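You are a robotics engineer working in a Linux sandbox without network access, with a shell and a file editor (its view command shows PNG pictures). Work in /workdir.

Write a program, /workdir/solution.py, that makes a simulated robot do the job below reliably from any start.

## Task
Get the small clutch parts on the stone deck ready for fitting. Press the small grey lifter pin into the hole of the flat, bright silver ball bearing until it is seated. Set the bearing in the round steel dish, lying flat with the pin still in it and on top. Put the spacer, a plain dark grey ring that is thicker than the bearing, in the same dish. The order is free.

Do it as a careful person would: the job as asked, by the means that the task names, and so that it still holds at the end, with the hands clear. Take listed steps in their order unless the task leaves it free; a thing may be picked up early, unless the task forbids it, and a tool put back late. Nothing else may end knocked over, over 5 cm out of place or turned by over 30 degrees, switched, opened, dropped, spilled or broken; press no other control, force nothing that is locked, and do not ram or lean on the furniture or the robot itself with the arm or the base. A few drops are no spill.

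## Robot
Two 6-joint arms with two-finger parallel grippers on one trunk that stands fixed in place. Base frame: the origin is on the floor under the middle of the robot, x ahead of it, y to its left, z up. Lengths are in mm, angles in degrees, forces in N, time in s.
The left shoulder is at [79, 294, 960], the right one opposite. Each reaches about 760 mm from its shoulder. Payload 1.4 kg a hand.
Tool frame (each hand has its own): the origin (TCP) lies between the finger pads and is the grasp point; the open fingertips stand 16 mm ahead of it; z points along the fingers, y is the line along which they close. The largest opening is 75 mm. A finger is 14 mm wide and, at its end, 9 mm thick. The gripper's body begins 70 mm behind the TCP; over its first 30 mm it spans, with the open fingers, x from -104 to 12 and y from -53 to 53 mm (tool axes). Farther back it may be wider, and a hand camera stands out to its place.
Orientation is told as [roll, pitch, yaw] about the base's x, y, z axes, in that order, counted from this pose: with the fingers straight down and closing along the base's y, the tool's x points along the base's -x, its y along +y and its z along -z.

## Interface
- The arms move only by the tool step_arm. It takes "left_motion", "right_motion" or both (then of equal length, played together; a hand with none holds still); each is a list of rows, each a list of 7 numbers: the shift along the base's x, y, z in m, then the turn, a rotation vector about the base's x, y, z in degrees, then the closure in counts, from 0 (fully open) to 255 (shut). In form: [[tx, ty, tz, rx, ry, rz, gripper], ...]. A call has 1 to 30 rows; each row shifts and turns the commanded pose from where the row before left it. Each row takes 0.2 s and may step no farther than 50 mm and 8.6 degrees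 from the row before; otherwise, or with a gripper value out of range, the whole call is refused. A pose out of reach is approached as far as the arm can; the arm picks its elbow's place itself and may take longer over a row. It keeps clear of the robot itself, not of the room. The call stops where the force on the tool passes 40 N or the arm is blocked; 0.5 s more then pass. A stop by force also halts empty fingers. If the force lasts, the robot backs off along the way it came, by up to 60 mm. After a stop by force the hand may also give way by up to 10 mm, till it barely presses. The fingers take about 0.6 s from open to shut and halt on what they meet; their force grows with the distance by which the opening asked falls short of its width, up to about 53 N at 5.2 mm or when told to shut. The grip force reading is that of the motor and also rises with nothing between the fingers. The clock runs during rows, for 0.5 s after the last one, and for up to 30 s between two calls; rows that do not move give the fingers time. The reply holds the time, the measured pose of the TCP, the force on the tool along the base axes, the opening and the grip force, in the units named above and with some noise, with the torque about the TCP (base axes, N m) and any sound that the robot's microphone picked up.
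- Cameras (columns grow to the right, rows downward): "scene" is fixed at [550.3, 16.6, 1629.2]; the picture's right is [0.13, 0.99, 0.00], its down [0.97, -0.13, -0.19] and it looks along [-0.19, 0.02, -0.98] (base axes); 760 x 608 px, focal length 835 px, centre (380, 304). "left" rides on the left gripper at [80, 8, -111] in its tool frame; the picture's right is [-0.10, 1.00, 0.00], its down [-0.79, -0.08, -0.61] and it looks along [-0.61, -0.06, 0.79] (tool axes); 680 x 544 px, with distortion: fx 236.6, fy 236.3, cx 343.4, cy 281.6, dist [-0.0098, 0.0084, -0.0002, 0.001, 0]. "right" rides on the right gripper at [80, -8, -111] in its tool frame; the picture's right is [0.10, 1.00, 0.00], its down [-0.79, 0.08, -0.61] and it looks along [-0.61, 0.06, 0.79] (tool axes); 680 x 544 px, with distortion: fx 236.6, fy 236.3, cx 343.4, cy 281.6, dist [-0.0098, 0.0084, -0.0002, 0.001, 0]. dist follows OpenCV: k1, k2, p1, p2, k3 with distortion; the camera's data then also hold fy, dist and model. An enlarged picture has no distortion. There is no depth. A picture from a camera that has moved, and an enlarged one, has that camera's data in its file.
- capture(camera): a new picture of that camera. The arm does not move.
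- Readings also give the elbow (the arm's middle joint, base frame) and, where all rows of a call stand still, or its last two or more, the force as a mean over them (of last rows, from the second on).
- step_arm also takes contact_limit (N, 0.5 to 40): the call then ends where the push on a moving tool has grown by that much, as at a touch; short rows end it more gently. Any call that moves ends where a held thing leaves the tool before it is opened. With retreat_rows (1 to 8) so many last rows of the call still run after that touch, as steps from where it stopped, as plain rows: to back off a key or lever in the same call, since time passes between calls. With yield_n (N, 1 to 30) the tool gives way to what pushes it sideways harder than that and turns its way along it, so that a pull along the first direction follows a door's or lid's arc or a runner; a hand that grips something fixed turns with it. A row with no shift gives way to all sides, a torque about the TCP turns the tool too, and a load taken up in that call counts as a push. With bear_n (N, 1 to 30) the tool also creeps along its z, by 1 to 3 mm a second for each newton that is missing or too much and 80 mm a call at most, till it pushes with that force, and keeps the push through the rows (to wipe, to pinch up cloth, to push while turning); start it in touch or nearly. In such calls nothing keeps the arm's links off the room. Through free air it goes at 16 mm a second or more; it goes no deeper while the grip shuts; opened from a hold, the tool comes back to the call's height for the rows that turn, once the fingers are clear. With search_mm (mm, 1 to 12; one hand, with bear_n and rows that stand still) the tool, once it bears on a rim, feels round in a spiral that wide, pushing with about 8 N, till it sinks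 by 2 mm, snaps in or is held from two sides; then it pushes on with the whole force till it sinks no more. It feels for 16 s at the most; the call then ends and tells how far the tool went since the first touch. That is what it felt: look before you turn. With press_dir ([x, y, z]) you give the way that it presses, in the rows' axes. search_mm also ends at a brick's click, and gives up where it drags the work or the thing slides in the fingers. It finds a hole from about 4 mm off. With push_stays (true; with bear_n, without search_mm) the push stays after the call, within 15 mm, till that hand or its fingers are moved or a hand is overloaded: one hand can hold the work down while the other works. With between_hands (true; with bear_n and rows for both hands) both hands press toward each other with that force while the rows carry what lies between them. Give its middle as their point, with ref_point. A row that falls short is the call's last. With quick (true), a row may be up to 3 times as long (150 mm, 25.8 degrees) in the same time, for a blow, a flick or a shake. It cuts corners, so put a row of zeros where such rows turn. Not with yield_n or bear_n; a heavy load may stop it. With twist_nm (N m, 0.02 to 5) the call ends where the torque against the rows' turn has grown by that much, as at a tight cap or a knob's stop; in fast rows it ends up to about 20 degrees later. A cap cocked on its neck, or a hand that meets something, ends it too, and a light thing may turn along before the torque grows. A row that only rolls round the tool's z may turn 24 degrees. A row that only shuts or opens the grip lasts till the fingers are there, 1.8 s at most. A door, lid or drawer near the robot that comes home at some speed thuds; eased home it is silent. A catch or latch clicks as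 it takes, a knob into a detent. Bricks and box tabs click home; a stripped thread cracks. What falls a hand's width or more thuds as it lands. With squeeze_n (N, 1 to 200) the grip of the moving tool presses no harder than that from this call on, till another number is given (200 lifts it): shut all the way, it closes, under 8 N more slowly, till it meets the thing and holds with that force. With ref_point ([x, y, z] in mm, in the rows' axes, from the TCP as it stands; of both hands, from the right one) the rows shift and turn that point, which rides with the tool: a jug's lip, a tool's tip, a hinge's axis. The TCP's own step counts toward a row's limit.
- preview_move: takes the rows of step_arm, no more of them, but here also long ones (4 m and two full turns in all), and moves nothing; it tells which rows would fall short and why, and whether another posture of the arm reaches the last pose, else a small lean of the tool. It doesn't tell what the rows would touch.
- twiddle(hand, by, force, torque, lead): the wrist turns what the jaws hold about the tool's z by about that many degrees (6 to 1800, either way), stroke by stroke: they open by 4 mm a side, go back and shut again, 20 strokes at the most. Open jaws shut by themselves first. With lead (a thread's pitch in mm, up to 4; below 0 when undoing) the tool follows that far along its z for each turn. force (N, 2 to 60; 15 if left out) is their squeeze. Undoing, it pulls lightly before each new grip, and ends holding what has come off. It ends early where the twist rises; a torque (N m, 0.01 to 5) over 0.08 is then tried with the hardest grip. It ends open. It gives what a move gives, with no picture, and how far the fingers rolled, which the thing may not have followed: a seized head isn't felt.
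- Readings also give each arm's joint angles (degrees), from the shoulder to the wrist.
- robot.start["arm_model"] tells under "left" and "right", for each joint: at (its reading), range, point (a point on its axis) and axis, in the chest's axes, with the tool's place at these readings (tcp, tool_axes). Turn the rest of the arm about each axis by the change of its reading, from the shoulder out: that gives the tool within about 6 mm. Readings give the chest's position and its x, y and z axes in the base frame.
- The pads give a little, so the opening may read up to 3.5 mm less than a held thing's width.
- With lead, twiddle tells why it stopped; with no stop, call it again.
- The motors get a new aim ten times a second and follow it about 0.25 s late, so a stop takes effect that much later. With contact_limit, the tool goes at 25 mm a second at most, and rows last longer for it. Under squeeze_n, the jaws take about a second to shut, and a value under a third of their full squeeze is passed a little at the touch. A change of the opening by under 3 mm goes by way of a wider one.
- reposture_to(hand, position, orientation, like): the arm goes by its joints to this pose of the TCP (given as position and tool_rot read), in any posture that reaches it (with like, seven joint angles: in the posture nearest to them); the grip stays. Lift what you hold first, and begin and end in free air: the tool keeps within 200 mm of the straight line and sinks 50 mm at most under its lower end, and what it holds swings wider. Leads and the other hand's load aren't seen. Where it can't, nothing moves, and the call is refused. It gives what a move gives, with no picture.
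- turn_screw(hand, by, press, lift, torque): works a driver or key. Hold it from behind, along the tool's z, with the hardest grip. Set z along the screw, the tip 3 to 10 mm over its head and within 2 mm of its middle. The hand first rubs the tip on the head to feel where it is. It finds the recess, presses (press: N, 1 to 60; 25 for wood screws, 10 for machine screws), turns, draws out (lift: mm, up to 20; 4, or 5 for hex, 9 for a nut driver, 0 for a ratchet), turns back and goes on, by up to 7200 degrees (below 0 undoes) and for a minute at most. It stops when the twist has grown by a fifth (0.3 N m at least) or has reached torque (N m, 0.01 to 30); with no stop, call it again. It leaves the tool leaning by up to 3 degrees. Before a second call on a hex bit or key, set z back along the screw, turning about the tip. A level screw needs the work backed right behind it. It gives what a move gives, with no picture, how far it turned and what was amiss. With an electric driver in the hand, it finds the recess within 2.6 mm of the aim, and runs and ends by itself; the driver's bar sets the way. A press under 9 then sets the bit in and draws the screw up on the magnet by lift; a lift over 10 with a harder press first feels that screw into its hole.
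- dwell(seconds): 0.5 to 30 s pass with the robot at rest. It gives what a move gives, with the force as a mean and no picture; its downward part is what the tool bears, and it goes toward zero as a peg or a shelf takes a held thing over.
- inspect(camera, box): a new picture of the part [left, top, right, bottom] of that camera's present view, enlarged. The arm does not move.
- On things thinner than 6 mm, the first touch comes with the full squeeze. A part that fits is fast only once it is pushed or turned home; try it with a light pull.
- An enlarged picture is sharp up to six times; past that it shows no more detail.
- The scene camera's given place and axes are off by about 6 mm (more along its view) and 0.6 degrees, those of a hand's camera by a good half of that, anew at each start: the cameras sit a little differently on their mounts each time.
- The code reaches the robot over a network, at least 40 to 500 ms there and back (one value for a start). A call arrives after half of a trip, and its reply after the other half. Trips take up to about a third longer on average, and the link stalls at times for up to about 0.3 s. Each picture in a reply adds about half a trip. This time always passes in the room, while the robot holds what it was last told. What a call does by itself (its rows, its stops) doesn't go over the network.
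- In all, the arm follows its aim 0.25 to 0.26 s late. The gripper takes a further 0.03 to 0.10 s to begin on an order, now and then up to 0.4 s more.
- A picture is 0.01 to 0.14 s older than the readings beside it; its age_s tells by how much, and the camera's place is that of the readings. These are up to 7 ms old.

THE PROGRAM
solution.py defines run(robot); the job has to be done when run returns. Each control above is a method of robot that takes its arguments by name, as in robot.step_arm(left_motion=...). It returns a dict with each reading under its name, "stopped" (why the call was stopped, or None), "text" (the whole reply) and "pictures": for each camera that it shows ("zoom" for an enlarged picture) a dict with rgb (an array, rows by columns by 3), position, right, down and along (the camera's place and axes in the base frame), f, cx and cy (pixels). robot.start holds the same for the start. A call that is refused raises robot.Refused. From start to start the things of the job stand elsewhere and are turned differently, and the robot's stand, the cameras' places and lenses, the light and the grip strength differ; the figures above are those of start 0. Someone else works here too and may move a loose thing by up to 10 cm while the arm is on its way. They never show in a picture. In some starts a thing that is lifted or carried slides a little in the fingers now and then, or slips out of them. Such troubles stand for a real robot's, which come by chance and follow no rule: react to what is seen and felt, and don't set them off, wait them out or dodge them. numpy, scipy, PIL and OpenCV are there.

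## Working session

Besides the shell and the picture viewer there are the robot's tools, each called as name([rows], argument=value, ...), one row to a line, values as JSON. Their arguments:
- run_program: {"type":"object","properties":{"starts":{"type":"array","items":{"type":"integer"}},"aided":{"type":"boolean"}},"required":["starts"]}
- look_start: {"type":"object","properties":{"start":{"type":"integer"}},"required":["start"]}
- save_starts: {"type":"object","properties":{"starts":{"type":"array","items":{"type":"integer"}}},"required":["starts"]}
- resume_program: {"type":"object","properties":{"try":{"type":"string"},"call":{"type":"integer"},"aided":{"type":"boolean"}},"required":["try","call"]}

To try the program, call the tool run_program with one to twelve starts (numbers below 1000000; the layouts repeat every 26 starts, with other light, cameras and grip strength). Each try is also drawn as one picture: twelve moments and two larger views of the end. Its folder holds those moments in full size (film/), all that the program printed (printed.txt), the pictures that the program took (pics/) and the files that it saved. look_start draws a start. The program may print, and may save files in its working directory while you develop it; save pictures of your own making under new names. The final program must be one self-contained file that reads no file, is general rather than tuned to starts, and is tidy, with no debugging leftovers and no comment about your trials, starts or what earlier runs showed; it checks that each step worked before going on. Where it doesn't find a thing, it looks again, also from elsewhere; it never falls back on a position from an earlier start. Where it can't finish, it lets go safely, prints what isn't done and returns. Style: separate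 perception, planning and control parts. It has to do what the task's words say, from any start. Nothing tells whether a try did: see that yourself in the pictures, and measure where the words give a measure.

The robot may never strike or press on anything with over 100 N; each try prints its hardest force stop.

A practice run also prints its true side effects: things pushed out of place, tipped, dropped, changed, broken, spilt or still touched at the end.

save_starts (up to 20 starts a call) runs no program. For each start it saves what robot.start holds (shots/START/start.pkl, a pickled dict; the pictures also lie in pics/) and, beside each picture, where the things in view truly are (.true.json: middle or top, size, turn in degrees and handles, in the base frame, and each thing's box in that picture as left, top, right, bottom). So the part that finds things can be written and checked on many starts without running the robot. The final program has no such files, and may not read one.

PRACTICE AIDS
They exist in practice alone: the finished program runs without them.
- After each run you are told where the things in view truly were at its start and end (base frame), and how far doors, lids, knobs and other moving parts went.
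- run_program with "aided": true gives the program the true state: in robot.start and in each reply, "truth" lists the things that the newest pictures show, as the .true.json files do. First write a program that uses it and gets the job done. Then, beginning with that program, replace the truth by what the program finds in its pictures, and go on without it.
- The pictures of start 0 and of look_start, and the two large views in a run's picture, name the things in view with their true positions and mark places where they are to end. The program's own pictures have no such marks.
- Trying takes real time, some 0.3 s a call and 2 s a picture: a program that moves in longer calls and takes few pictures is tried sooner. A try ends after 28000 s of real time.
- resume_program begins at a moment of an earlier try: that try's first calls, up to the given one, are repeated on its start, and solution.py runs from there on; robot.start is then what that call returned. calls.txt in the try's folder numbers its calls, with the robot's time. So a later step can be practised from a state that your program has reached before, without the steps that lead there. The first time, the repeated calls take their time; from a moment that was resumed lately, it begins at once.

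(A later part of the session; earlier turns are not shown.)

run_program(starts=[96,97,98,99,100,101,102,103,104,105,106,107])

```text
start 96: the program ran to its end; ended at 262 s after 137 calls; force stops 0; side effects: none; picture: runs/029_start96/film.png
truly, at the start (base frame, mm): clutch release bearing middle [494.0, -151.0, 724.0], turned -104.0 degrees; steel parts dish middle [521.0, 217.0, 741.0], turned -127.0 degrees; spacer ring middle [570.0, 13.0, 727.0], turned -140.0 degrees; rag middle [490.0, -689.0, 727.0]
truly, at the end (base frame, mm): clutch release bearing middle [501.0, 228.0, 738.0], turned -62.0 degrees; steel parts dish middle [521.0, 217.0, 741.0], turned -127.0 degrees; spacer ring middle [546.0, 218.0, 741.0], turned -130.0 degrees; clutch lifter pin middle [501.0, 228.0, 746.0], turned -47.0 degrees; rag middle [490.0, -689.0, 727.0]; low stool middle [764.0, -375.0, 800.0], turned -90.0 degrees
Done: the bearing with its pin, and the spacer, are in the dish.
pictures 60 real 290

start 97: the program ran to its end; ended at 225 s after 125 calls; force stops 0; side effects: none; picture: runs/029_start97/film.png
truly, at the start (base frame, mm): clutch release bearing middle [409.0, -135.0, 724.0], turned 126.0 degrees; steel parts dish middle [563.0, 144.0, 741.0], turned -178.0 degrees; spacer ring middle [583.0, -159.0, 727.0], turned 163.0 degrees; clutch lifter pin middle [490.0, -180.0, 731.0], turned -90.0 degrees
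truly, at the end (base frame, mm): clutch release bearing middle [577.0, 165.0, 738.0], turned 163.0 degrees; steel parts dish middle [563.0, 144.0, 741.0], turned -178.0 degrees; spacer ring middle [543.0, 132.0, 741.0], turned 161.0 degrees; clutch lifter pin middle [577.0, 165.0, 746.0], turned -42.0 degrees; low stool middle [714.0, -425.0, 800.0], turned -90.0 degrees
Done: the bearing with its pin, and the spacer, are in the dish.
pictures 54 real 275

start 98: the program ran to its end; ended at 305 s after 143 calls; force stops 0; side effects: none; picture: runs/029_start98/film.png
truly, at the start (base frame, mm): clutch release bearing middle [684.0, -135.0, 724.0], turned -33.0 degrees; steel parts dish middle [631.0, 112.0, 741.0], turned 170.0 degrees; spacer ring middle [643.0, -4.0, 727.0], turned 165.0 degrees; rag middle [541.0, -739.0, 727.0]
truly, at the end (base frame, mm): clutch release bearing middle [635.0, 137.0, 738.0], turned 1.0 degrees; steel parts dish middle [631.0, 112.0, 741.0], turned 170.0 degrees; spacer ring middle [608.0, 99.0, 741.0], turned 173.0 degrees; clutch lifter pin middle [635.0, 137.0, 746.0], turned -55.0 degrees
Done: the bearing with its pin, and the spacer, are in the dish.
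pictures 56 real 385

start 99: the program ran to its end; ended at 281 s after 155 calls; force stops 0; side effects: none; picture: runs/029_start99/film.png
truly, at the start (base frame, mm): clutch release bearing middle [448.0, -99.0, 724.0], turned -63.0 degrees; steel parts dish middle [478.0, 182.0, 741.0], turned 124.0 degrees; spacer ring middle [533.0, -127.0, 727.0], turned 109.0 degrees; rag middle [440.0, -689.0, 727.0]; driver chuck middle [494.0, -780.0, 870.0], turned to 0.0 degrees (shut 0.0, open 360.0); clutch lifter pin middle [490.0, -130.0, 731.0], turned -90.0 degrees
truly, at the end (base frame, mm): clutch release bearing middle [502.0, 192.0, 738.0], turned -23.0 degrees; steel parts dish middle [478.0, 182.0, 741.0], turned 124.0 degrees; spacer ring middle [467.0, 161.0, 741.0], turned 107.0 degrees; clutch lifter pin middle [502.0, 192.0, 746.0], turned -49.0 degrees; low stool middle [714.0, -375.0, 800.0], turned -90.0 degrees; rag middle [440.0, -689.0, 727.0]
truly, parts that move: driver chuck turns from 0 (shut) to 360 (open) degrees: 0 at the start, 0 to 0 on the way, 0 at the end
Done: the bearing with its pin, and the spacer, are in the dish.
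pictures 78 real 340

start 100: the program ran to its end; ended at 238 s after 135 calls; force stops 0; side effects: none; picture: runs/029_start100/film.png
truly, at the start (base frame, mm): clutch release bearing middle [487.0, -196.0, 724.0], turned -1.0 degrees; steel parts dish middle [495.0, 68.0, 741.0], turned 167.0 degrees; spacer ring middle [594.0, -67.0, 727.0], turned -56.0 degrees; clutch lifter pin middle [540.0, -180.0, 731.0], turned -90.0 degrees; rag middle [490.0, -739.0, 727.0]
truly, at the end (base frame, mm): clutch release bearing middle [476.0, 56.0, 738.0], turned 25.0 degrees; steel parts dish middle [495.0, 68.0, 741.0], turned 167.0 degrees; spacer ring middle [517.0, 65.0, 741.0], turned -81.0 degrees; clutch lifter pin middle [476.0, 56.0, 746.0], turned -63.0 degrees; low stool middle [764.0, -425.0, 800.0], turned -90.0 degrees
Trouble: the spacer is not where it was.
Done: the bearing with its pin, and the spacer, are in the dish.
pictures 70 real 293

start 101: the program ran to its end; ended at 249 s after 159 calls; force stops 0; side effects: none; picture: runs/029_start101/film.png
truly, at the start (base frame, mm): clutch release bearing middle [536.0, -56.0, 724.0], turned -73.0 degrees; steel parts dish middle [620.0, 110.0, 741.0], turned 116.0 degrees; spacer ring middle [606.0, -23.0, 727.0], turned 117.0 degrees; clutch lifter pin middle [590.0, -180.0, 731.0], turned -90.0 degrees
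truly, at the end (base frame, mm): clutch release bearing middle [597.0, 123.0, 738.0], turned -52.0 degrees; steel parts dish middle [620.0, 110.0, 741.0], turned 116.0 degrees; spacer ring middle [644.0, 112.0, 741.0], turned 100.0 degrees; clutch lifter pin middle [597.0, 123.0, 746.0], turned -55.0 degrees
Done: the bearing with its pin, and the spacer, are in the dish.
pictures 78 real 310

start 102: the program ran to its end; ended at 236 s after 132 calls; force stops 0; side effects: none; picture: runs/029_start102/film.png
truly, at the start (base frame, mm): clutch release bearing middle [464.0, 48.0, 724.0], turned -126.0 degrees; steel parts dish middle [502.0, 257.0, 741.0], turned -82.0 degrees; spacer ring middle [622.0, 87.0, 727.0], turned -74.0 degrees; clutch lifter pin middle [540.0, -130.0, 731.0], turned -90.0 degrees
truly, at the end (base frame, mm): clutch release bearing middle [482.0, 271.0, 738.0], turned -101.0 degrees; steel parts dish middle [502.0, 257.0, 741.0], turned -82.0 degrees; spacer ring middle [526.0, 258.0, 741.0], turned -67.0 degrees; clutch lifter pin middle [482.0, 271.0, 746.0], turned -43.0 degrees; rag middle [490.0, -689.0, 727.0]; low stool middle [764.0, -375.0, 800.0], turned -90.0 degrees
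Done: the bearing with its pin, and the spacer, are in the dish.
pictures 53 real 267

start 103: the program ran to its end; ended at 222 s after 125 calls; force stops 0; side effects: none; picture: runs/029_start103/film.png
truly, at the start (base frame, mm): clutch release bearing middle [449.0, -13.0, 724.0], turned 145.0 degrees; steel parts dish middle [544.0, 155.0, 741.0], turned -36.0 degrees; spacer ring middle [513.0, -84.0, 727.0], turned 101.0 degrees; clutch lifter pin middle [490.0, -180.0, 731.0], turned -90.0 degrees
truly, at the end (base frame, mm): clutch release bearing middle [524.0, 168.0, 738.0], turned 169.0 degrees; steel parts dish middle [544.0, 155.0, 741.0], turned -35.0 degrees; spacer ring middle [571.0, 156.0, 741.0], turned 126.0 degrees; clutch lifter pin middle [524.0, 168.0, 746.0], turned -44.0 degrees; low stool middle [714.0, -425.0, 800.0], turned -90.0 degrees
Done: the bearing with its pin, and the spacer, are in the dish.
pictures 53 real 267

start 104: the program ran to its end; ended at 229 s after 128 calls; force stops 0; side effects: none; picture: runs/029_start104/film.png
truly, at the start (base frame, mm): clutch release bearing middle [460.0, -123.0, 724.0], turned -48.0 degrees; steel parts dish middle [523.0, 166.0, 741.0], turned -120.0 degrees; spacer ring middle [566.0, 5.0, 727.0], turned -31.0 degrees; clutch lifter pin middle [540.0, -130.0, 731.0], turned -90.0 degrees
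truly, at the end (base frame, mm): clutch release bearing middle [504.0, 178.0, 738.0], turned -14.0 degrees; steel parts dish middle [523.0, 166.0, 741.0], turned -120.0 degrees; spacer ring middle [545.0, 162.0, 741.0], turned -16.0 degrees; clutch lifter pin middle [504.0, 178.0, 746.0], turned -52.0 degrees; rag middle [490.0, -689.0, 727.0]; low stool middle [764.0, -375.0, 800.0], turned -90.0 degrees
Done: the bearing with its pin, and the spacer, are in the dish.
pictures 53 real 271

start 105: the program ran to its end; ended at 252 s after 133 calls; force stops 0; side effects: none; picture: runs/029_start105/film.png
truly, at the start (base frame, mm): clutch release bearing middle [543.0, 22.0, 724.0], turned 73.0 degrees; steel parts dish middle [574.0, 180.0, 741.0], turned 59.0 degrees; spacer ring middle [641.0, -33.0, 727.0], turned 41.0 degrees; clutch lifter pin middle [540.0, -180.0, 731.0], turned -90.0 degrees
truly, at the end (base frame, mm): clutch release bearing middle [553.0, 192.0, 738.0], turned 94.0 degrees; steel parts dish middle [574.0, 180.0, 741.0], turned 59.0 degrees; spacer ring middle [597.0, 177.0, 741.0], turned 49.0 degrees; clutch lifter pin middle [553.0, 192.0, 746.0], turned -49.0 degrees; low stool middle [764.0, -425.0, 800.0], turned -90.0 degrees
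Done: the bearing with its pin, and the spacer, are in the dish.
pictures 54 real 288

start 106: the program ran to its end; ended at 256 s after 140 calls; force stops 0; side effects: none; picture: runs/029_start106/film.png
truly, at the start (base frame, mm): clutch release bearing middle [555.0, -182.0, 724.0], turned -68.0 degrees; steel parts dish middle [576.0, 130.0, 741.0], turned -91.0 degrees; spacer ring middle [658.0, -107.0, 727.0], turned -56.0 degrees
truly, at the end (base frame, mm): clutch release bearing middle [557.0, 140.0, 738.0], turned -30.0 degrees; steel parts dish middle [576.0, 130.0, 741.0], turned -91.0 degrees; spacer ring middle [602.0, 128.0, 741.0], turned -47.0 degrees; clutch lifter pin middle [557.0, 140.0, 746.0], turned -52.0 degrees
Trouble: the spacer is not where it was.
Done: the bearing with its pin, and the spacer, are in the dish.
pictures 61 real 307

start 107: the program ran to its end; ended at 230 s after 132 calls; force stops 0; side effects: none; picture: runs/029_start107/film.png
truly, at the start (base frame, mm): clutch release bearing middle [568.0, -66.0, 724.0], turned 96.0 degrees; steel parts dish middle [577.0, 228.0, 741.0], turned -59.0 degrees; spacer ring middle [539.0, -2.0, 727.0], turned 40.0 degrees; rag middle [540.0, -689.0, 727.0]
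truly, at the end (base frame, mm): clutch release bearing middle [570.0, 251.0, 738.0], turned 134.0 degrees; steel parts dish middle [577.0, 228.0, 741.0], turned -59.0 degrees; spacer ring middle [606.0, 230.0, 741.0], turned 52.0 degrees; clutch lifter pin middle [570.0, 251.0, 746.0], turned -47.0 degrees; rag middle [540.0, -689.0, 727.0]
Done: the bearing with its pin, and the spacer, are in the dish.
pictures 52 real 282
```

View /workdir/runs/029_start98/film.png

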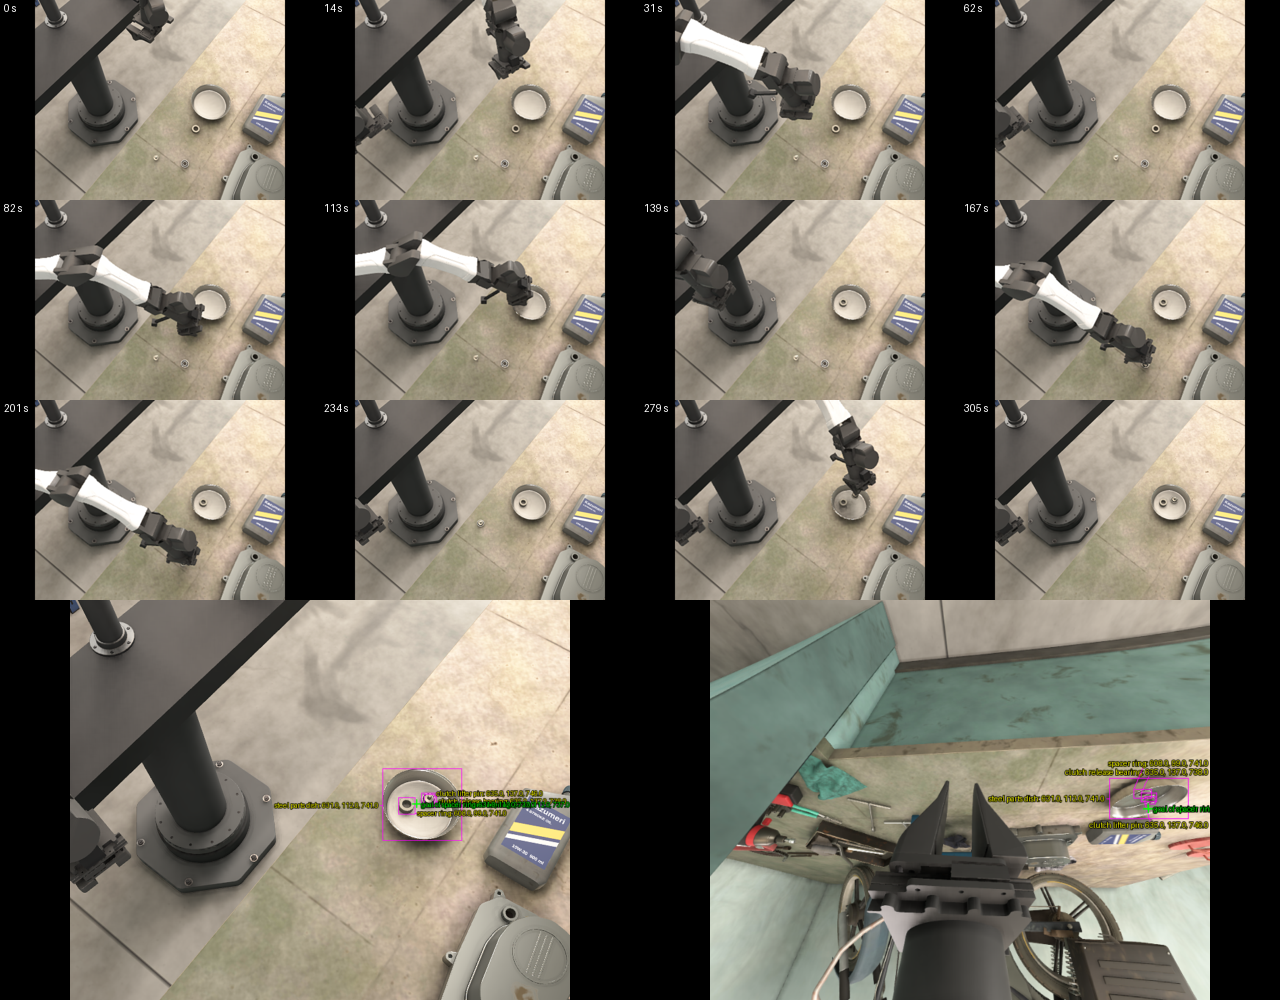

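```bash
cd /workdir && for d in runs/029_*; do echo "== $d: $(grep -c 'survey' $d/trace.txt) surveys, $(grep -c 'recognise' $d/trace.txt) rec, nofix $(grep -c 'fix None' $d/trace.txt), seeNone $(grep -c 'see .*> None' $d/trace.txt)"; grep -h "work_in\|!!\|lifts_bear\|find_again" $d/trace.txt | cut -c1-120 | tr '\n' '|'; echo; grep -h "shut \|open_to" $d/trace.txt | awk '$NF<30{printf "%s:%s ",substr($2,1,4),$NF}'; echo; done; cat runs/029_start98/printed.txt
```

```text
== runs/029_start100: 4 surveys, 32 rec, nofix 0, seeNone 1
 199.9    work_in right 14.2 -> True off [-2.2  0.9  4.1]| 202.8     !! right heard: snap| 206.8    lifts_bearing right -> True |
shut:-0.1 open:14.8 shut:11.0 open:26.4 
== runs/029_start101: 4 surveys, 35 rec, nofix 0, seeNone 0
 158.5    work_in right 25.2 -> True off [-5.3 -1.5  3.4]| 161.1     !! right heard: snap| 164.9    lifts_bearing right -> True |
shut:1.8 open:18.7 shut:14.1 open:11.5 shut:11.1 open:25.2 
== runs/029_start102: 4 surveys, 11 rec, nofix 0, seeNone 0
 146.9    work_in right 39.3 -> True off [-5.2 -0.6  4. ]| 149.5     !! right heard: snap| 153.4    lifts_bearing right -> True |
shut:3.1 open:17.8 shut:13.1 open:12.5 shut:13.0 open:24.2 
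== runs/029_start103: 4 surveys, 10 rec, nofix 2, seeNone 0
 141.3    work_in right 37.1 -> True off [-5.7 -0.7  3.4]| 143.9     !! right heard: snap| 147.7    lifts_bearing right -> True |
shut:2.0 open:17.3 shut:10.6 open:13.8 shut:11.8 open:26.2 
== runs/029_start104: 4 surveys, 11 rec, nofix 1, seeNone 0
 141.7    work_in right 23.0 -> True off [-5.2 -1.4  3.7]| 144.4     !! right heard: snap| 148.2    lifts_bearing right -> True |
shut:4.4 open:18.0 shut:12.0 open:9.0 shut:13.8 open:26.4 
== runs/029_start105: 4 surveys, 12 rec, nofix 1, seeNone 0
 157.9    work_in right 34.9 -> True off [-6.8  0.4  3.3]| 160.6     !! right heard: snap| 164.6    lifts_bearing right -> True |
shut:2.4 open:21.8 shut:10.9 open:12.0 shut:11.1 open:24.0 
== runs/029_start106: 5 surveys, 15 rec, nofix 0, seeNone 1
 168.2    work_in right 13.4 -> True off [-6.4  0.6  3. ]| 170.9     !! right heard: snap| 174.8    lifts_bearing right -> True |
shut:4.5 open:17.4 shut:13.7 open:14.8 shut:13.7 open:26.4 
== runs/029_start107: 4 surveys, 10 rec, nofix 0, seeNone 0
 143.2    work_in right 25.8 -> True off [-6.2  1.4  3.1]| 145.8     !! right heard: snap| 149.6    lifts_bearing right -> True |
shut:4.9 open:20.3 shut:12.9 open:14.9 shut:13.6 open:28.5 
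== runs/029_start96: 4 surveys, 17 rec, nofix 0, seeNone 0
 159.5    work_in right 18.5 -> True off [-4.8  0.3  3.6]| 162.4     !! right heard: snap| 166.4    lifts_bearing right -> True |
shut:4.0 open:16.9 shut:11.6 open:12.1 shut:14.1 open:27.1 
== runs/029_start97: 4 surveys, 12 rec, nofix 0, seeNone 0
 142.8    work_in right 25.0 -> True off [-5.4 -0.6  3.9]| 145.4     !! right heard: snap| 149.2    lifts_bearing right -> True |
shut:4.8 open:18.5 shut:12.1 open:13.3 shut:13.1 open:27.3 
== runs/029_start98: 4 surveys, 10 rec, nofix 0, seeNone 0
 194.4    work_in right 14.0 -> True off [-5.8  1.4  2.1]| 197.1     !! right heard: snap| 201.0    lifts_bearing right -> True |
shut:3.3 open:17.3 shut:13.1 open:14.2 shut:15.7 open:28.3 
== runs/029_start99: 4 surveys, 35 rec, nofix 0, seeNone 0
 169.1    work_in right 28.4 -> True off [-6.9  2.3  3.5]| 171.9     !! right heard: snap| 175.9    lifts_bearing right -> True |
shut:5.4 open:18.8 shut:12.5 open:12.7 shut:13.1 open:27.3 
Done: the bearing with its pin, and the spacer, are in the dish.
pictures 56 real 385
```

run_program(starts=[108,109,110,111,112,113,114,115,116,117,118,119])

```text
start 108: the program ran to its end; ended at 269 s after 133 calls; force stops 0; side effects: none; picture: runs/030_start108/film.png
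truly, at the start (base frame, mm): clutch release bearing middle [531.0, -145.0, 724.0], turned -136.0 degrees; steel parts dish middle [569.0, 28.0, 741.0], turned 173.0 degrees; spacer ring middle [715.0, -13.0, 727.0], turned 24.0 degrees; rag middle [540.0, -689.0, 727.0]; clutch lifter pin middle [590.0, -130.0, 731.0], turned -90.0 degrees
truly, at the end (base frame, mm): clutch release bearing middle [541.0, 11.0, 738.0], turned -118.0 degrees; steel parts dish middle [569.0, 28.0, 741.0], turned 173.0 degrees; spacer ring middle [593.0, 26.0, 741.0], turned 32.0 degrees; clutch lifter pin middle [541.0, 11.0, 746.0], turned -75.0 degrees
Done: the bearing with its pin, and the spacer, are in the dish.
pictures 56 real 287

start 109: the program ran to its end; ended at 292 s after 157 calls; force stops 0; side effects: none; picture: runs/030_start109/film.png
truly, at the start (base frame, mm): clutch release bearing middle [496.0, -39.0, 724.0], turned -37.0 degrees; steel parts dish middle [532.0, 243.0, 741.0], turned -93.0 degrees; spacer ring middle [654.0, -78.0, 727.0], turned -159.0 degrees; clutch lifter pin middle [590.0, -130.0, 731.0], turned -90.0 degrees
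truly, at the end (base frame, mm): clutch release bearing middle [511.0, 255.0, 738.0], turned -10.0 degrees; steel parts dish middle [532.0, 243.0, 741.0], turned -93.0 degrees; spacer ring middle [557.0, 243.0, 741.0], turned -126.0 degrees; clutch lifter pin middle [511.0, 255.0, 746.0], turned -48.0 degrees
Done: the bearing with its pin, and the spacer, are in the dish.
pictures 67 real 329

start 110: the program ran to its end; ended at 247 s after 137 calls; force stops 0; side effects: none; picture: runs/030_start110/film.png
truly, at the start (base frame, mm): clutch release bearing middle [479.0, -93.0, 724.0], turned -53.0 degrees; steel parts dish middle [582.0, 243.0, 741.0], turned -54.0 degrees; spacer ring middle [656.0, 14.0, 727.0], turned 148.0 degrees; rag middle [490.0, -689.0, 727.0]
truly, at the end (base frame, mm): clutch release bearing middle [571.0, 263.0, 738.0], turned -10.0 degrees; steel parts dish middle [582.0, 243.0, 741.0], turned -54.0 degrees; spacer ring middle [610.0, 242.0, 741.0], turned 174.0 degrees; clutch lifter pin middle [571.0, 264.0, 746.0], turned -40.0 degrees; rag middle [490.0, -689.0, 727.0]; low stool middle [764.0, -375.0, 800.0], turned -90.0 degrees
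Done: the bearing with its pin, and the spacer, are in the dish.
pictures 56 real 295

start 111: the program ran to its end; ended at 243 s after 147 calls; force stops 0; side effects: none; picture: runs/030_start111/film.png
truly, at the start (base frame, mm): clutch release bearing middle [446.0, 38.0, 724.0], turned -120.0 degrees; steel parts dish middle [501.0, 264.0, 741.0], turned 137.0 degrees; spacer ring middle [581.0, -74.0, 727.0], turned 106.0 degrees; clutch lifter pin middle [540.0, -130.0, 731.0], turned -90.0 degrees
truly, at the end (base frame, mm): clutch release bearing middle [482.0, 276.0, 738.0], turned -93.0 degrees; steel parts dish middle [501.0, 264.0, 741.0], turned 137.0 degrees; spacer ring middle [525.0, 264.0, 741.0], turned 137.0 degrees; clutch lifter pin middle [482.0, 276.0, 746.0], turned -43.0 degrees; rag middle [490.0, -689.0, 727.0]
Done: the bearing with its pin, and the spacer, are in the dish.
pictures 69 real 320

start 112: the program ran to its end; ended at 185 s after 106 calls; force stops 0; side effects: none; picture: runs/030_start112/film.png
truly, at the start (base frame, mm): clutch release bearing middle [581.0, -16.0, 724.0], turned -149.0 degrees; steel parts dish middle [546.0, 98.0, 741.0], turned -89.0 degrees; spacer ring middle [654.0, 27.0, 727.0], turned 156.0 degrees; clutch lifter pin middle [590.0, -180.0, 731.0], turned -90.0 degrees
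truly, at the end (base frame, mm): clutch release bearing middle [522.0, 86.0, 738.0], turned -138.0 degrees; steel parts dish middle [544.0, 99.0, 741.0], turned -90.0 degrees; spacer ring middle [569.0, 99.0, 741.0], turned 158.0 degrees; clutch lifter pin middle [522.0, 86.0, 746.0], turned -63.0 degrees
Done: the bearing with its pin, and the spacer, are in the dish.
pictures 48 real 248

start 113: the program ran to its end; ended at 323 s after 176 calls; force stops 0; side effects: none; picture: runs/030_start113/film.png
truly, at the start (base frame, mm): clutch release bearing middle [581.0, -138.0, 724.0], turned -8.0 degrees; steel parts dish middle [534.0, 123.0, 741.0], turned -73.0 degrees; spacer ring middle [653.0, -112.0, 727.0], turned 150.0 degrees; clutch lifter pin middle [540.0, -130.0, 731.0], turned -90.0 degrees; rag middle [490.0, -689.0, 727.0]; driver chuck middle [544.0, -780.0, 870.0], turned to 0.0 degrees (shut 0.0, open 360.0)
truly, at the end (base frame, mm): clutch release bearing middle [512.0, 134.0, 738.0], turned 28.0 degrees; steel parts dish middle [534.0, 123.0, 741.0], turned -73.0 degrees; spacer ring middle [558.0, 118.0, 741.0], turned -179.0 degrees; clutch lifter pin middle [512.0, 134.0, 746.0], turned -57.0 degrees; rag middle [490.0, -689.0, 727.0]; low stool middle [764.0, -375.0, 800.0], turned -90.0 degrees
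truly, parts that move: driver chuck turns from 0 (shut) to 360 (open) degrees: 0 at the start, 0 to 0 on the way, 0 at the end
Trouble: the spacer is not where it was.
Done: the bearing with its pin, and the spacer, are in the dish.
pictures 82 real 362

start 114: the program ran to its end; ended at 288 s after 164 calls; force stops 0; side effects: none; picture: runs/030_start114/film.png
truly, at the start (base frame, mm): clutch release bearing middle [511.0, -179.0, 724.0], turned 30.0 degrees; steel parts dish middle [590.0, 119.0, 741.0], turned -71.0 degrees; spacer ring middle [535.0, -77.0, 727.0], turned -47.0 degrees; rag middle [540.0, -739.0, 727.0]
truly, at the end (base frame, mm): clutch release bearing middle [572.0, 128.0, 738.0], turned 66.0 degrees; steel parts dish middle [590.0, 119.0, 741.0], turned -71.0 degrees; spacer ring middle [622.0, 119.0, 741.0], turned -17.0 degrees; clutch lifter pin middle [572.0, 128.0, 746.0], turned -50.0 degrees
Trouble: the fingers did not close on the pin as they should.
Done: the bearing with its pin, and the spacer, are in the dish.
pictures 65 real 347

start 115: the program ran to its end; ended at 251 s after 129 calls; force stops 0; side effects: none; picture: runs/030_start115/film.png
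truly, at the start (base frame, mm): clutch release bearing middle [434.0, -138.0, 724.0], turned 147.0 degrees; steel parts dish middle [488.0, 148.0, 741.0], turned -95.0 degrees; spacer ring middle [578.0, -191.0, 727.0], turned 174.0 degrees; clutch lifter pin middle [490.0, -180.0, 731.0], turned -90.0 degrees
truly, at the end (base frame, mm): clutch release bearing middle [511.0, 149.0, 738.0], turned -178.0 degrees; steel parts dish middle [488.0, 148.0, 741.0], turned -95.0 degrees; spacer ring middle [468.0, 135.0, 741.0], turned -132.0 degrees; clutch lifter pin middle [511.0, 149.0, 746.0], turned -46.0 degrees; low stool middle [714.0, -425.0, 800.0], turned -90.0 degrees
Done: the bearing with its pin, and the spacer, are in the dish.
pictures 57 real 295

start 116: the program ran to its end; ended at 224 s after 141 calls; force stops 0; side effects: none; picture: runs/030_start116/film.png
truly, at the start (base frame, mm): clutch release bearing middle [473.0, -5.0, 724.0], turned 12.0 degrees; steel parts dish middle [489.0, 239.0, 741.0], turned -89.0 degrees; spacer ring middle [671.0, 93.0, 727.0], turned 176.0 degrees; rag middle [491.0, -689.0, 727.0]; driver chuck middle [545.0, -779.0, 870.0], turned to 0.0 degrees (shut 0.0, open 360.0); 9 mm T-wrench middle [687.0, -664.0, 727.0], turned 155.0 degrees; cordless driver middle [510.0, -837.0, 808.0], turned 59.0 degrees; low stool middle [764.0, -375.0, 800.0], turned -90.0 degrees
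truly, at the end (base frame, mm): clutch release bearing middle [464.0, 239.0, 738.0], turned 39.0 degrees; steel parts dish middle [489.0, 239.0, 741.0], turned -89.0 degrees; spacer ring middle [511.0, 239.0, 741.0], turned -173.0 degrees; clutch lifter pin middle [464.0, 239.0, 746.0], turned -46.0 degrees; low stool middle [764.0, -375.0, 800.0], turned -90.0 degrees; rag middle [491.0, -689.0, 727.0]
truly, parts that move: driver chuck turns from 0 (shut) to 360 (open) degrees: 0 at the start, 0 to 0 on the way, 0 at the end
Done: the bearing with its pin, and the spacer, are in the dish.
pictures 70 real 318

start 117: the program ran to its end; ended at 265 s after 139 calls; force stops 0; side effects: none; picture: runs/030_start117/film.png
truly, at the start (base frame, mm): clutch release bearing middle [562.0, 54.0, 724.0], turned 126.0 degrees; steel parts dish middle [555.0, 233.0, 741.0], turned -10.0 degrees; spacer ring middle [603.0, -24.0, 727.0], turned -39.0 degrees; clutch lifter pin middle [590.0, -80.0, 731.0], turned -90.0 degrees
truly, at the end (base frame, mm): clutch release bearing middle [535.0, 245.0, 738.0], turned 148.0 degrees; steel parts dish middle [555.0, 233.0, 741.0], turned -10.0 degrees; spacer ring middle [578.0, 231.0, 741.0], turned -5.0 degrees; clutch lifter pin middle [536.0, 245.0, 746.0], turned -55.0 degrees; rag middle [540.0, -639.0, 727.0]
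Done: the bearing with its pin, and the spacer, are in the dish.
pictures 55 real 297

start 118: the program ran to its end; ended at 305 s after 167 calls; force stops 0; side effects: none; picture: runs/030_start118/film.png
truly, at the start (base frame, mm): clutch release bearing middle [560.0, 77.0, 724.0], turned -107.0 degrees; steel parts dish middle [487.0, 266.0, 741.0], turned -103.0 degrees; spacer ring middle [600.0, -124.0, 727.0], turned 141.0 degrees; clutch lifter pin middle [540.0, -130.0, 731.0], turned -90.0 degrees
truly, at the end (base frame, mm): clutch release bearing middle [467.0, 278.0, 738.0], turned -84.0 degrees; steel parts dish middle [487.0, 266.0, 741.0], turned -103.0 degrees; spacer ring middle [512.0, 266.0, 741.0], turned 176.0 degrees; clutch lifter pin middle [467.0, 278.0, 746.0], turned -49.0 degrees; rag middle [490.0, -689.0, 727.0]; low stool middle [764.0, -375.0, 800.0], turned -90.0 degrees
Done: the bearing with its pin, and the spacer, are in the dish.
pictures 69 real 342

start 119: the program ran to its end; ended at 309 s after 147 calls; force stops 0; side effects: none; picture: runs/030_start119/film.png
truly, at the start (base frame, mm): clutch release bearing middle [434.0, -171.0, 724.0], turned -51.0 degrees; steel parts dish middle [459.0, 288.0, 741.0], turned -8.0 degrees; spacer ring middle [416.0, 4.0, 727.0], turned 160.0 degrees; rag middle [441.0, -689.0, 727.0]; clutch lifter pin middle [490.0, -130.0, 731.0], turned -90.0 degrees; driver chuck middle [495.0, -779.0, 870.0], turned to 0.0 degrees (shut 0.0, open 360.0); low stool middle [714.0, -375.0, 800.0], turned -90.0 degrees
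truly, at the end (base frame, mm): clutch release bearing middle [440.0, 301.0, 738.0], turned 13.0 degrees; steel parts dish middle [459.0, 288.0, 741.0], turned -8.0 degrees; spacer ring middle [483.0, 289.0, 741.0], turned -162.0 degrees; clutch lifter pin middle [440.0, 301.0, 746.0], turned -30.0 degrees; low stool middle [714.0, -375.0, 800.0], turned -90.0 degrees; rag middle [441.0, -689.0, 727.0]
truly, parts that move: driver chuck turns from 0 (shut) to 360 (open) degrees: 0 at the start, 0 to 0 on the way, 0 at the end
Trouble: the fingers did not close on the bearing with the pin as they should.
Done: the bearing with its pin, and the spacer, are in the dish.
pictures 61 real 316
```

```bash
cd /workdir && for s in 114 119; do echo == $s; grep -B26 -A12 "did not close" runs/030_start$s/trace.txt | cut -c1-190; done; echo; sed -n '/ take /,/deliver/p' runs/030_start112/trace.txt | head -30 | cut -c1-190; grep find_dish runs/030_start112/trace.txt
```

```text
== 114
  72.4    lower [c0 [610. 125. 734.] h-18 lNone]
  72.4       held spacer d [ 2.7 -0.1  4.3 -1.  -0.1  0.6] lean 33.5 s0.64
  72.4       held spacer d [ 2.2  0.   5.  -1.5 -0.4  1. ] lean 33.2 s0.67
  77.5          miss [-0.6 -0.2  3. ] sag [-1 -7  1 -5  0 -1] elbow 63 F [-2.7, 0.3, 0.3]
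  79.3          miss [-0.6  0.2  1.7] sag [-1 -4  0 -6  1 -1] elbow 63 F [-5.7, 2.2, 0.7]
  81.7          miss [ 1.7 -0.4  4.1] sag [-1 -3 -1 -6  2 -1] elbow 63 F [-4.5, 1.4, 1.1]
  83.5          miss [ 4.  -0.2  5.6] sag [-1 -3 -1 -6  2 -1] elbow 63 F [-4.1, 0.6, 1.5]
  85.5          miss [ 4.5 -0.8  6.8] sag [-1 -3 -1 -6  2 -1] elbow 63 F [-4.3, 0.8, 1.8]
  87.1       open_to left 40 gap 40.4 at [607.4 126.3 762.7] corner z 26.1
  89.9 survey 
  95.7    find_dish  -> <dish [586. 125. 720.] t0 s0.58> 
  95.7    recognise [613.3 115.1 734. ] -> <spacer [618.7 126.1 734. ] t0 s0.69> #9
  95.7    recognise [ 506.7 -178.8  720. ] -> <bearing [ 507.5 -175.8  720.1] t0 s0.99> #10
  95.7    recognise [ 588.2 -177.9  720. ] -> <pin [ 587.8 -176.2  720. ] t0 s0.77> #11
  95.7 take R(c0 right <pin [ 587.8 -176.2  720. ] t0 s0.77> [c0 [ 587.8 -176.2  720. ] h13 l22] [c0 [ 507.5 -175.8  721.1] h16 lNone])
 100.6       open_to right 25 gap 24.9 at [ 335.7 -349.9  948.5] corner z 211.6
 108.2       fix [-1.1 -3.1 -1.2  0.3  0.  -0. ] z 158 front 464
 108.2    see right <pin [ 587.8 -176.2  720. ] t0 s0.77> 10 -> <pin [ 587.8 -176.2  720.1] t0 s0.88> #12
 112.9          miss [ 0.5 -0.1  1.1] sag [-1  2 -3  0  0 -1] elbow 55 F [-2.5, -1.8, 0.9]
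 112.9       fix [ 0.2 -1.8 -0.2 -0.  -0.  -0.2] z 119 front 464
 112.9    see right <pin [ 587.8 -176.2  720.1] t0 s0.88> 5 -> <pin [ 587.3 -176.5  720.3] t0 s0.85> #13
 116.2          miss [-0.5 -0.9 -2.8] sag [-1  3 -3  0  1  0] elbow 55 F [1.1, -0.7, 0.0]
 118.0          miss [-0.6 -0.4 -3.6] sag [ 0  0 -1 -2  2  0] elbow 56 F [2.8, 1.0, -1.5]
 119.8          miss [ 0.2 -0.2 -1. ] sag [ 0 -1 -2  1  1  0] elbow 55 F [-1.7, 0.2, -1.7]
 119.8    see right <pin [ 587.3 -176.5  720.3] t0 s0.85> 5 -> <pin [ 588.1 -176.6  720.9] t0 s0.81> #14
 122.4       shut right gap 17.2 moved [ 0.1 -0.2  0.3] corner z 11.7
Trouble: the fingers did not close on the pin as they should.
 124.0       open_to right 33 gap 33.2 at [ 585.2 -177.3  748.8] corner z 11.8
 124.0 survey 
 131.6    find_dish  -> <dish [586. 125. 720.] t0 s0.58> 
 131.6    recognise [613.3 115.1 734. ] -> <spacer [618.6 126.1 734. ] t0 s0.68> #15
 131.6    recognise [ 506.7 -178.8  720. ] -> <bearing [ 507.5 -175.8  720.1] t0 s0.98> #16
 131.6    recognise [ 588.2 -176.9  720. ] -> <pin [ 587.3 -175.6  720. ] t0 s0.80> #17
 131.6 take R(c0 right <pin [ 587.3 -175.6  720. ] t0 s0.80> [c0 [ 587.3 -175.6  720. ] h13 l22] [c0 [ 507.5 -175.8  721.1] h16 lNone])
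 136.8       open_to right 25 gap 25.4 at [ 333.8 -349.3  947.8] corner z 210.8
 144.4       fix [-0.3  2.4  0.2 -0.   0.   0.3] z 159 front 464
 144.4    see right <pin [ 587.3 -175.6  720. ] t0 s0.80> 10 -> <pin [ 587.4 -175.5  719.9] t0 s0.89> #18
 149.2          miss [-0.9 -0.9 -1.2] sag [-1  3 -6  3  0 -2] elbow 54 F [-3.4, 0.1, 0.9]
 149.2       fix [-0.3 -0.1 -0.4 -0.   0.  -0. ] z 118 front 464
== 119
 161.0 deliver right
 161.0 put_down right [c63 [420. -80. 720.] h31 lNone]
 166.9       fix [ 0.3 -2.8  0.3 -0.2 -0.1 -0.3] z 129 front 384
 166.9    lower [c63 [420. -80. 720.] h31 lNone]
 166.9       held bearing with the pin d [-0.  -0.   0.2  0.   0.1 -0. ] lean 21.8 s0.66
 171.1          miss [-0.2  0.1  0.7] sag [ 1  0 -3  0  1  0] elbow 110 F [-1.7, -1.5, 2.1]
 173.6          miss [-0.9 -1.2  0.5] sag [ 1  1 -3 -1  0  0] elbow 110 F [-1.3, -1.0, 2.4]
 175.5       open_to right 22 gap 22.5 at [418.8 -81.2 750.3] corner z 13.3
 178.6 survey 
 184.4    find_dish  -> <dish [460. 279. 720.] t0 s0.58> 
 184.4    recognise [482.4 281.8 734. ] -> <spacer [483.1 280.2 733.9] t0 s0.89> #20
 184.4    recognise [419.1 -77.8 720. ] -> <bearing with t [418.7 -81.  720. ] t0 s0.69> #21
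 184.4 take R(c0 left <bearing with t [418.7 -81.  720. ] t0 s0.69> [c0 [418.7 -81.  720. ] h-47 l22] [c0 [439.2 291.  734. ] h-1 lNone])
 191.1       open_to left 25 gap 25.3 at [335.2 348.8 949.6] corner z 212.7
 200.8       fix [ 0.7  2.7 -3.7  0.6  0.2  0.2] z 161 front 384
 200.8    see left <bearing with t [418.7 -81.  720. ] t0 s0.69> 10 -> <bearing with t [418.6 -81.3 719.7] t0 s0.86> #22
 206.5          miss [ 0.6 -0.   1.6] sag [ 1  3 -4  2  0  1] elbow 74 F [0.7, 0.3, 0.6]
 206.5       fix [ 0.9  0.9 -0.3  0.  -0.1  0.1] z 123 front 384
 206.5    see left <bearing with t [418.6 -81.3 719.7] t0 s0.86> 5 -> <bearing with t [418.8 -81.4 719.7] t0 s0.93> #23
 211.2          miss [-1.   1.7 -1.2] sag [ 0  3 -3  0 -2  1] elbow 75 F [-1.5, 2.3, 1.6]
 213.2          miss [-0.4  1.3 -2.3] sag [ 1  2 -1 -4 -2  1] elbow 75 F [-1.3, 3.1, -1.1]
 215.3          miss [ 1.1 -1.1 -0.3] sag [ 1  1 -2 -3 -1  1] elbow 75 F [-0.6, 1.6, 0.0]
 217.4          miss [-0.8  1.2 -1.9] sag [ 1  0 -1 -2 -1  2] elbow 75 F [0.9, 0.3, -1.2]
 219.5          miss [-0.1  0.3 -0.9] sag [ 1  0 -2 -2 -1  2] elbow 75 F [-0.7, 1.2, -1.2]
 219.5    see left <bearing with t [418.8 -81.4 719.7] t0 s0.93> 5 -> <bearing with t [419.7 -82.  719.9] t0 s0.87> #24
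 222.8       shut left gap 17.5 moved [ 0.2 -0.3  0.3] corner z 12.1
Trouble: the fingers did not close on the bearing with the pin as they should.
 224.7       open_to left 34 gap 33.4 at [417.3 -79.7 749.1] corner z 12.1
 224.7 survey 
 234.4    find_dish  -> <dish [460. 279. 720.] t0 s0.59> 
 234.4    recognise [482.4 281.8 734. ] -> <spacer [483.1 280.2 733.9] t0 s0.90> #25
 234.4    recognise [419.1 -77.8 720. ] -> <bearing with t [418.7 -81.6 720. ] t0 s0.66> #26
 234.4 take R(c0 left <bearing with t [418.7 -81.6 720. ] t0 s0.66> [c0 [418.7 -81.6 720. ] h-47 l22] [c0 [439.2 291.  734. ] h-1 lNone])
 241.1       open_to left 25 gap 25.3 at [334.6 348.5 948.3] corner z 211.3
 250.8       fix [-0.5 -0.1  0.2 -0.   0.   0. ] z 161 front 383
 250.8    see left <bearing with t [418.7 -81.6 720. ] t0 s0.66> 10 -> <bearing with t [418.7 -81.8 719.8] t0 s0.90> #27
 256.7          miss [ 0.5 -1.9  2.4] sag [ 2  2 -3  0  2  1] elbow 74 F [0.6, -0.1, 2.0]
 258.8          miss [ 1.3 -1.9  2.4] sag [ 1  1  0 -2  3  2] elbow 74 F [1.1, -2.8, 0.9]
 260.9          miss [-0.6 -0.4 -1. ] sag [ 1  1  3 -4  3  1] elbow 74 F [2.2, -2.5, 1.3]

  39.8 take R(c115 left <spacer [645.7  24.6 720. ] t0 s0.67> [c71 [645.7  24.6 720. ] h-25 l42] [c0 [564.  95. 734.] h-22 lNone])
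  47.1       open_to left 47 gap 47.1 at [335.8 348.1 946.9] corner z 209.9
  56.1       fix [-1.3  1.8  0.9  0.2  0.2  0. ] z 108 front 465
  56.1    see left <spacer [645.7  24.6 720. ] t0 s0.67> 10 -> <spacer [647.3  23.4 718.6] t0 s0.79> #3
  60.6          miss [-0.5  1.3 -0.3] sag [-1  1 -2  1  0  0] elbow 45 F [-6.3, 3.5, 1.2]
  60.6       fix None z 68 front 465
  60.6    see left <spacer [647.3  23.4 718.6] t0 s0.79> 5 -> None #5
  63.2          miss [3.1 0.  4.8] sag [-1  1 -2 -1  0  1] elbow 45 F [-2.4, 1.2, 2.3]
  65.0          miss [-0.4  0.7 -1.6] sag [ 0  2 -1 -1  0  2] elbow 45 F [-2.3, 1.4, 2.3]
  66.9          miss [0.5 0.6 0.5] sag [ 0  3 -3  2  0  2] elbow 44 F [-7.8, 3.4, 1.4]
  66.9    see left <spacer [647.3  23.4 718.6] t0 s0.79> 5 -> None #6
  69.6       shut left gap 25.1 moved [ 0.7 -1.   0.9] corner z 4.0
  69.6       held spacer d [-5.2 -6.2 -4.6  0.   0.9 -0. ] lean 42.9 s0.07
  69.6       held spacer d [-3.4  7.4 -6.6  1.1 14.1 -1.2] lean 56.2 s0.11
  69.6 deliver left
  94.3 take R(c12 right <pin [ 582.3 -179.4  720. ] t0 s0.94> [c0 [ 582.3 -179.4  720. ] h13 l34] [c0 [573.6 -17.5 721. ] h29 lNone])
 100.0       open_to right 25 gap 25.1 at [ 334.1 -350.1  946.6] corner z 209.7
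 107.7       fix [-1.4  0.2  1.   0.   0.1  0. ] z 132 front 465
 107.7    see right <pin [ 582.3 -179.4  720. ] t0 s0.94> 10 -> <pin [ 582.6 -179.4  719.6] t0 s0.86> #14
 112.3          miss [-0.5  0.3  1. ] sag [ 0  0  0 -3  0 -1] elbow 82 F [-0.4, -0.4, 1.2]
 112.3       fix [ 0.4  0.2  0.4  0.1 -0.  -0.1] z 94 front 465
 112.3    see right <pin [ 582.6 -179.4  719.6] t0 s0.86> 5 -> <pin [ 583.1 -179.2  719.3] t0 s0.82> #15
 115.7          miss [-0.4  0.3 -0.2] sag [-1  1 -1 -3  0 -2] elbow 82 F [-2.4, -1.2, 2.2]
 115.7    see right <pin [ 583.1 -179.2  719.3] t0 s0.82> 5 -> <pin [ 583.8 -178.9  719. ] t0 s0.86> #16
 118.4       shut right gap 6.5 moved [-0.1  0.2 -0.4] corner z 10.8
 118.4       held pin d [-0.5 -0.   0.2  0.1  0.  -0.1] lean 33.6 s0.82
 118.4 fit_pin right
 124.0       fix [ 0.2 -4.2 -0.9 -0.2 -0.  -0.2] z 101 front 465
 124.0       held pin d [-0.1 -0.   0.2  0.   0.3 -0. ] lean 33.9 s0.86
 124.0    see right <bearing [573.6 -17.5 720. ] t0 s0.87> 8 -> <bearing [575.  -17.1 718.9] t0 s0.97> #19
  39.8    find_dish  -> <dish [540.  95. 720.] t0 s0.65> 
  75.6    find_dish  -> <dish [538.  96. 720.] t0 s0.57> 
  94.3    find_dish  -> <dish [538.  96. 720.] t0 s0.67> 
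 155.3    find_dish  -> <dish [539.  96. 720.] t0 s0.47> 
 177.6    find_dish  -> <dish [538.  96. 720.] t0 s0.67> 
```

```bash
cd /workdir && cat mk.sh && ls && wc -l src/*.py && ls runs | tail -5
```

```text
cat src/p*.py "$@" > solution.py; python3 -c "import solution"
b.txt
dbg.py
debug.py
e2.py
e3.py
e4.py
e5.py
e6.py
e7.py
e8.py
e9.py
ed.py
exp10.py
exp2.py
exp3.py
exp4.py
exp5.py
exp6.py
exp7.py
exp8.py
exp9.py
exp_head.py
fix10.py
fix5.py
fix6.py
fix7.py
fix8.py
fix9.py
kin.py
logs.py
mk.sh
mont.py
old
pics
plot.py
reg.py
rows.pkl
rows3.pkl
runs
shots
solution.py
src
start0
t_b.py
t_cand.py
t_d2.py
t_dish.py
t_fing.py
t_fing2.py
t_fit.py
t_hand.py
t_k.py
t_lab.py
t_lab2.py
t_lab3.py
t_lab4.py
t_lean.py
t_log.py
t_plan.py
t_post.py
t_rec.py
t_reg.py
t_see.py
t_shape.py
t_st.py
t_v.py
t_x.py
tab.py
  113 src/p0_geom.py
  171 src/p1_view.py
  279 src/p2_shapes.py
  125 src/p3_scene.py
   67 src/p4_kin.py
  347 src/p5_plan.py
  148 src/p6_arm.py
  478 src/p7_job.py
 1728 total
030_start115
030_start116
030_start117
030_start118
030_start119
```

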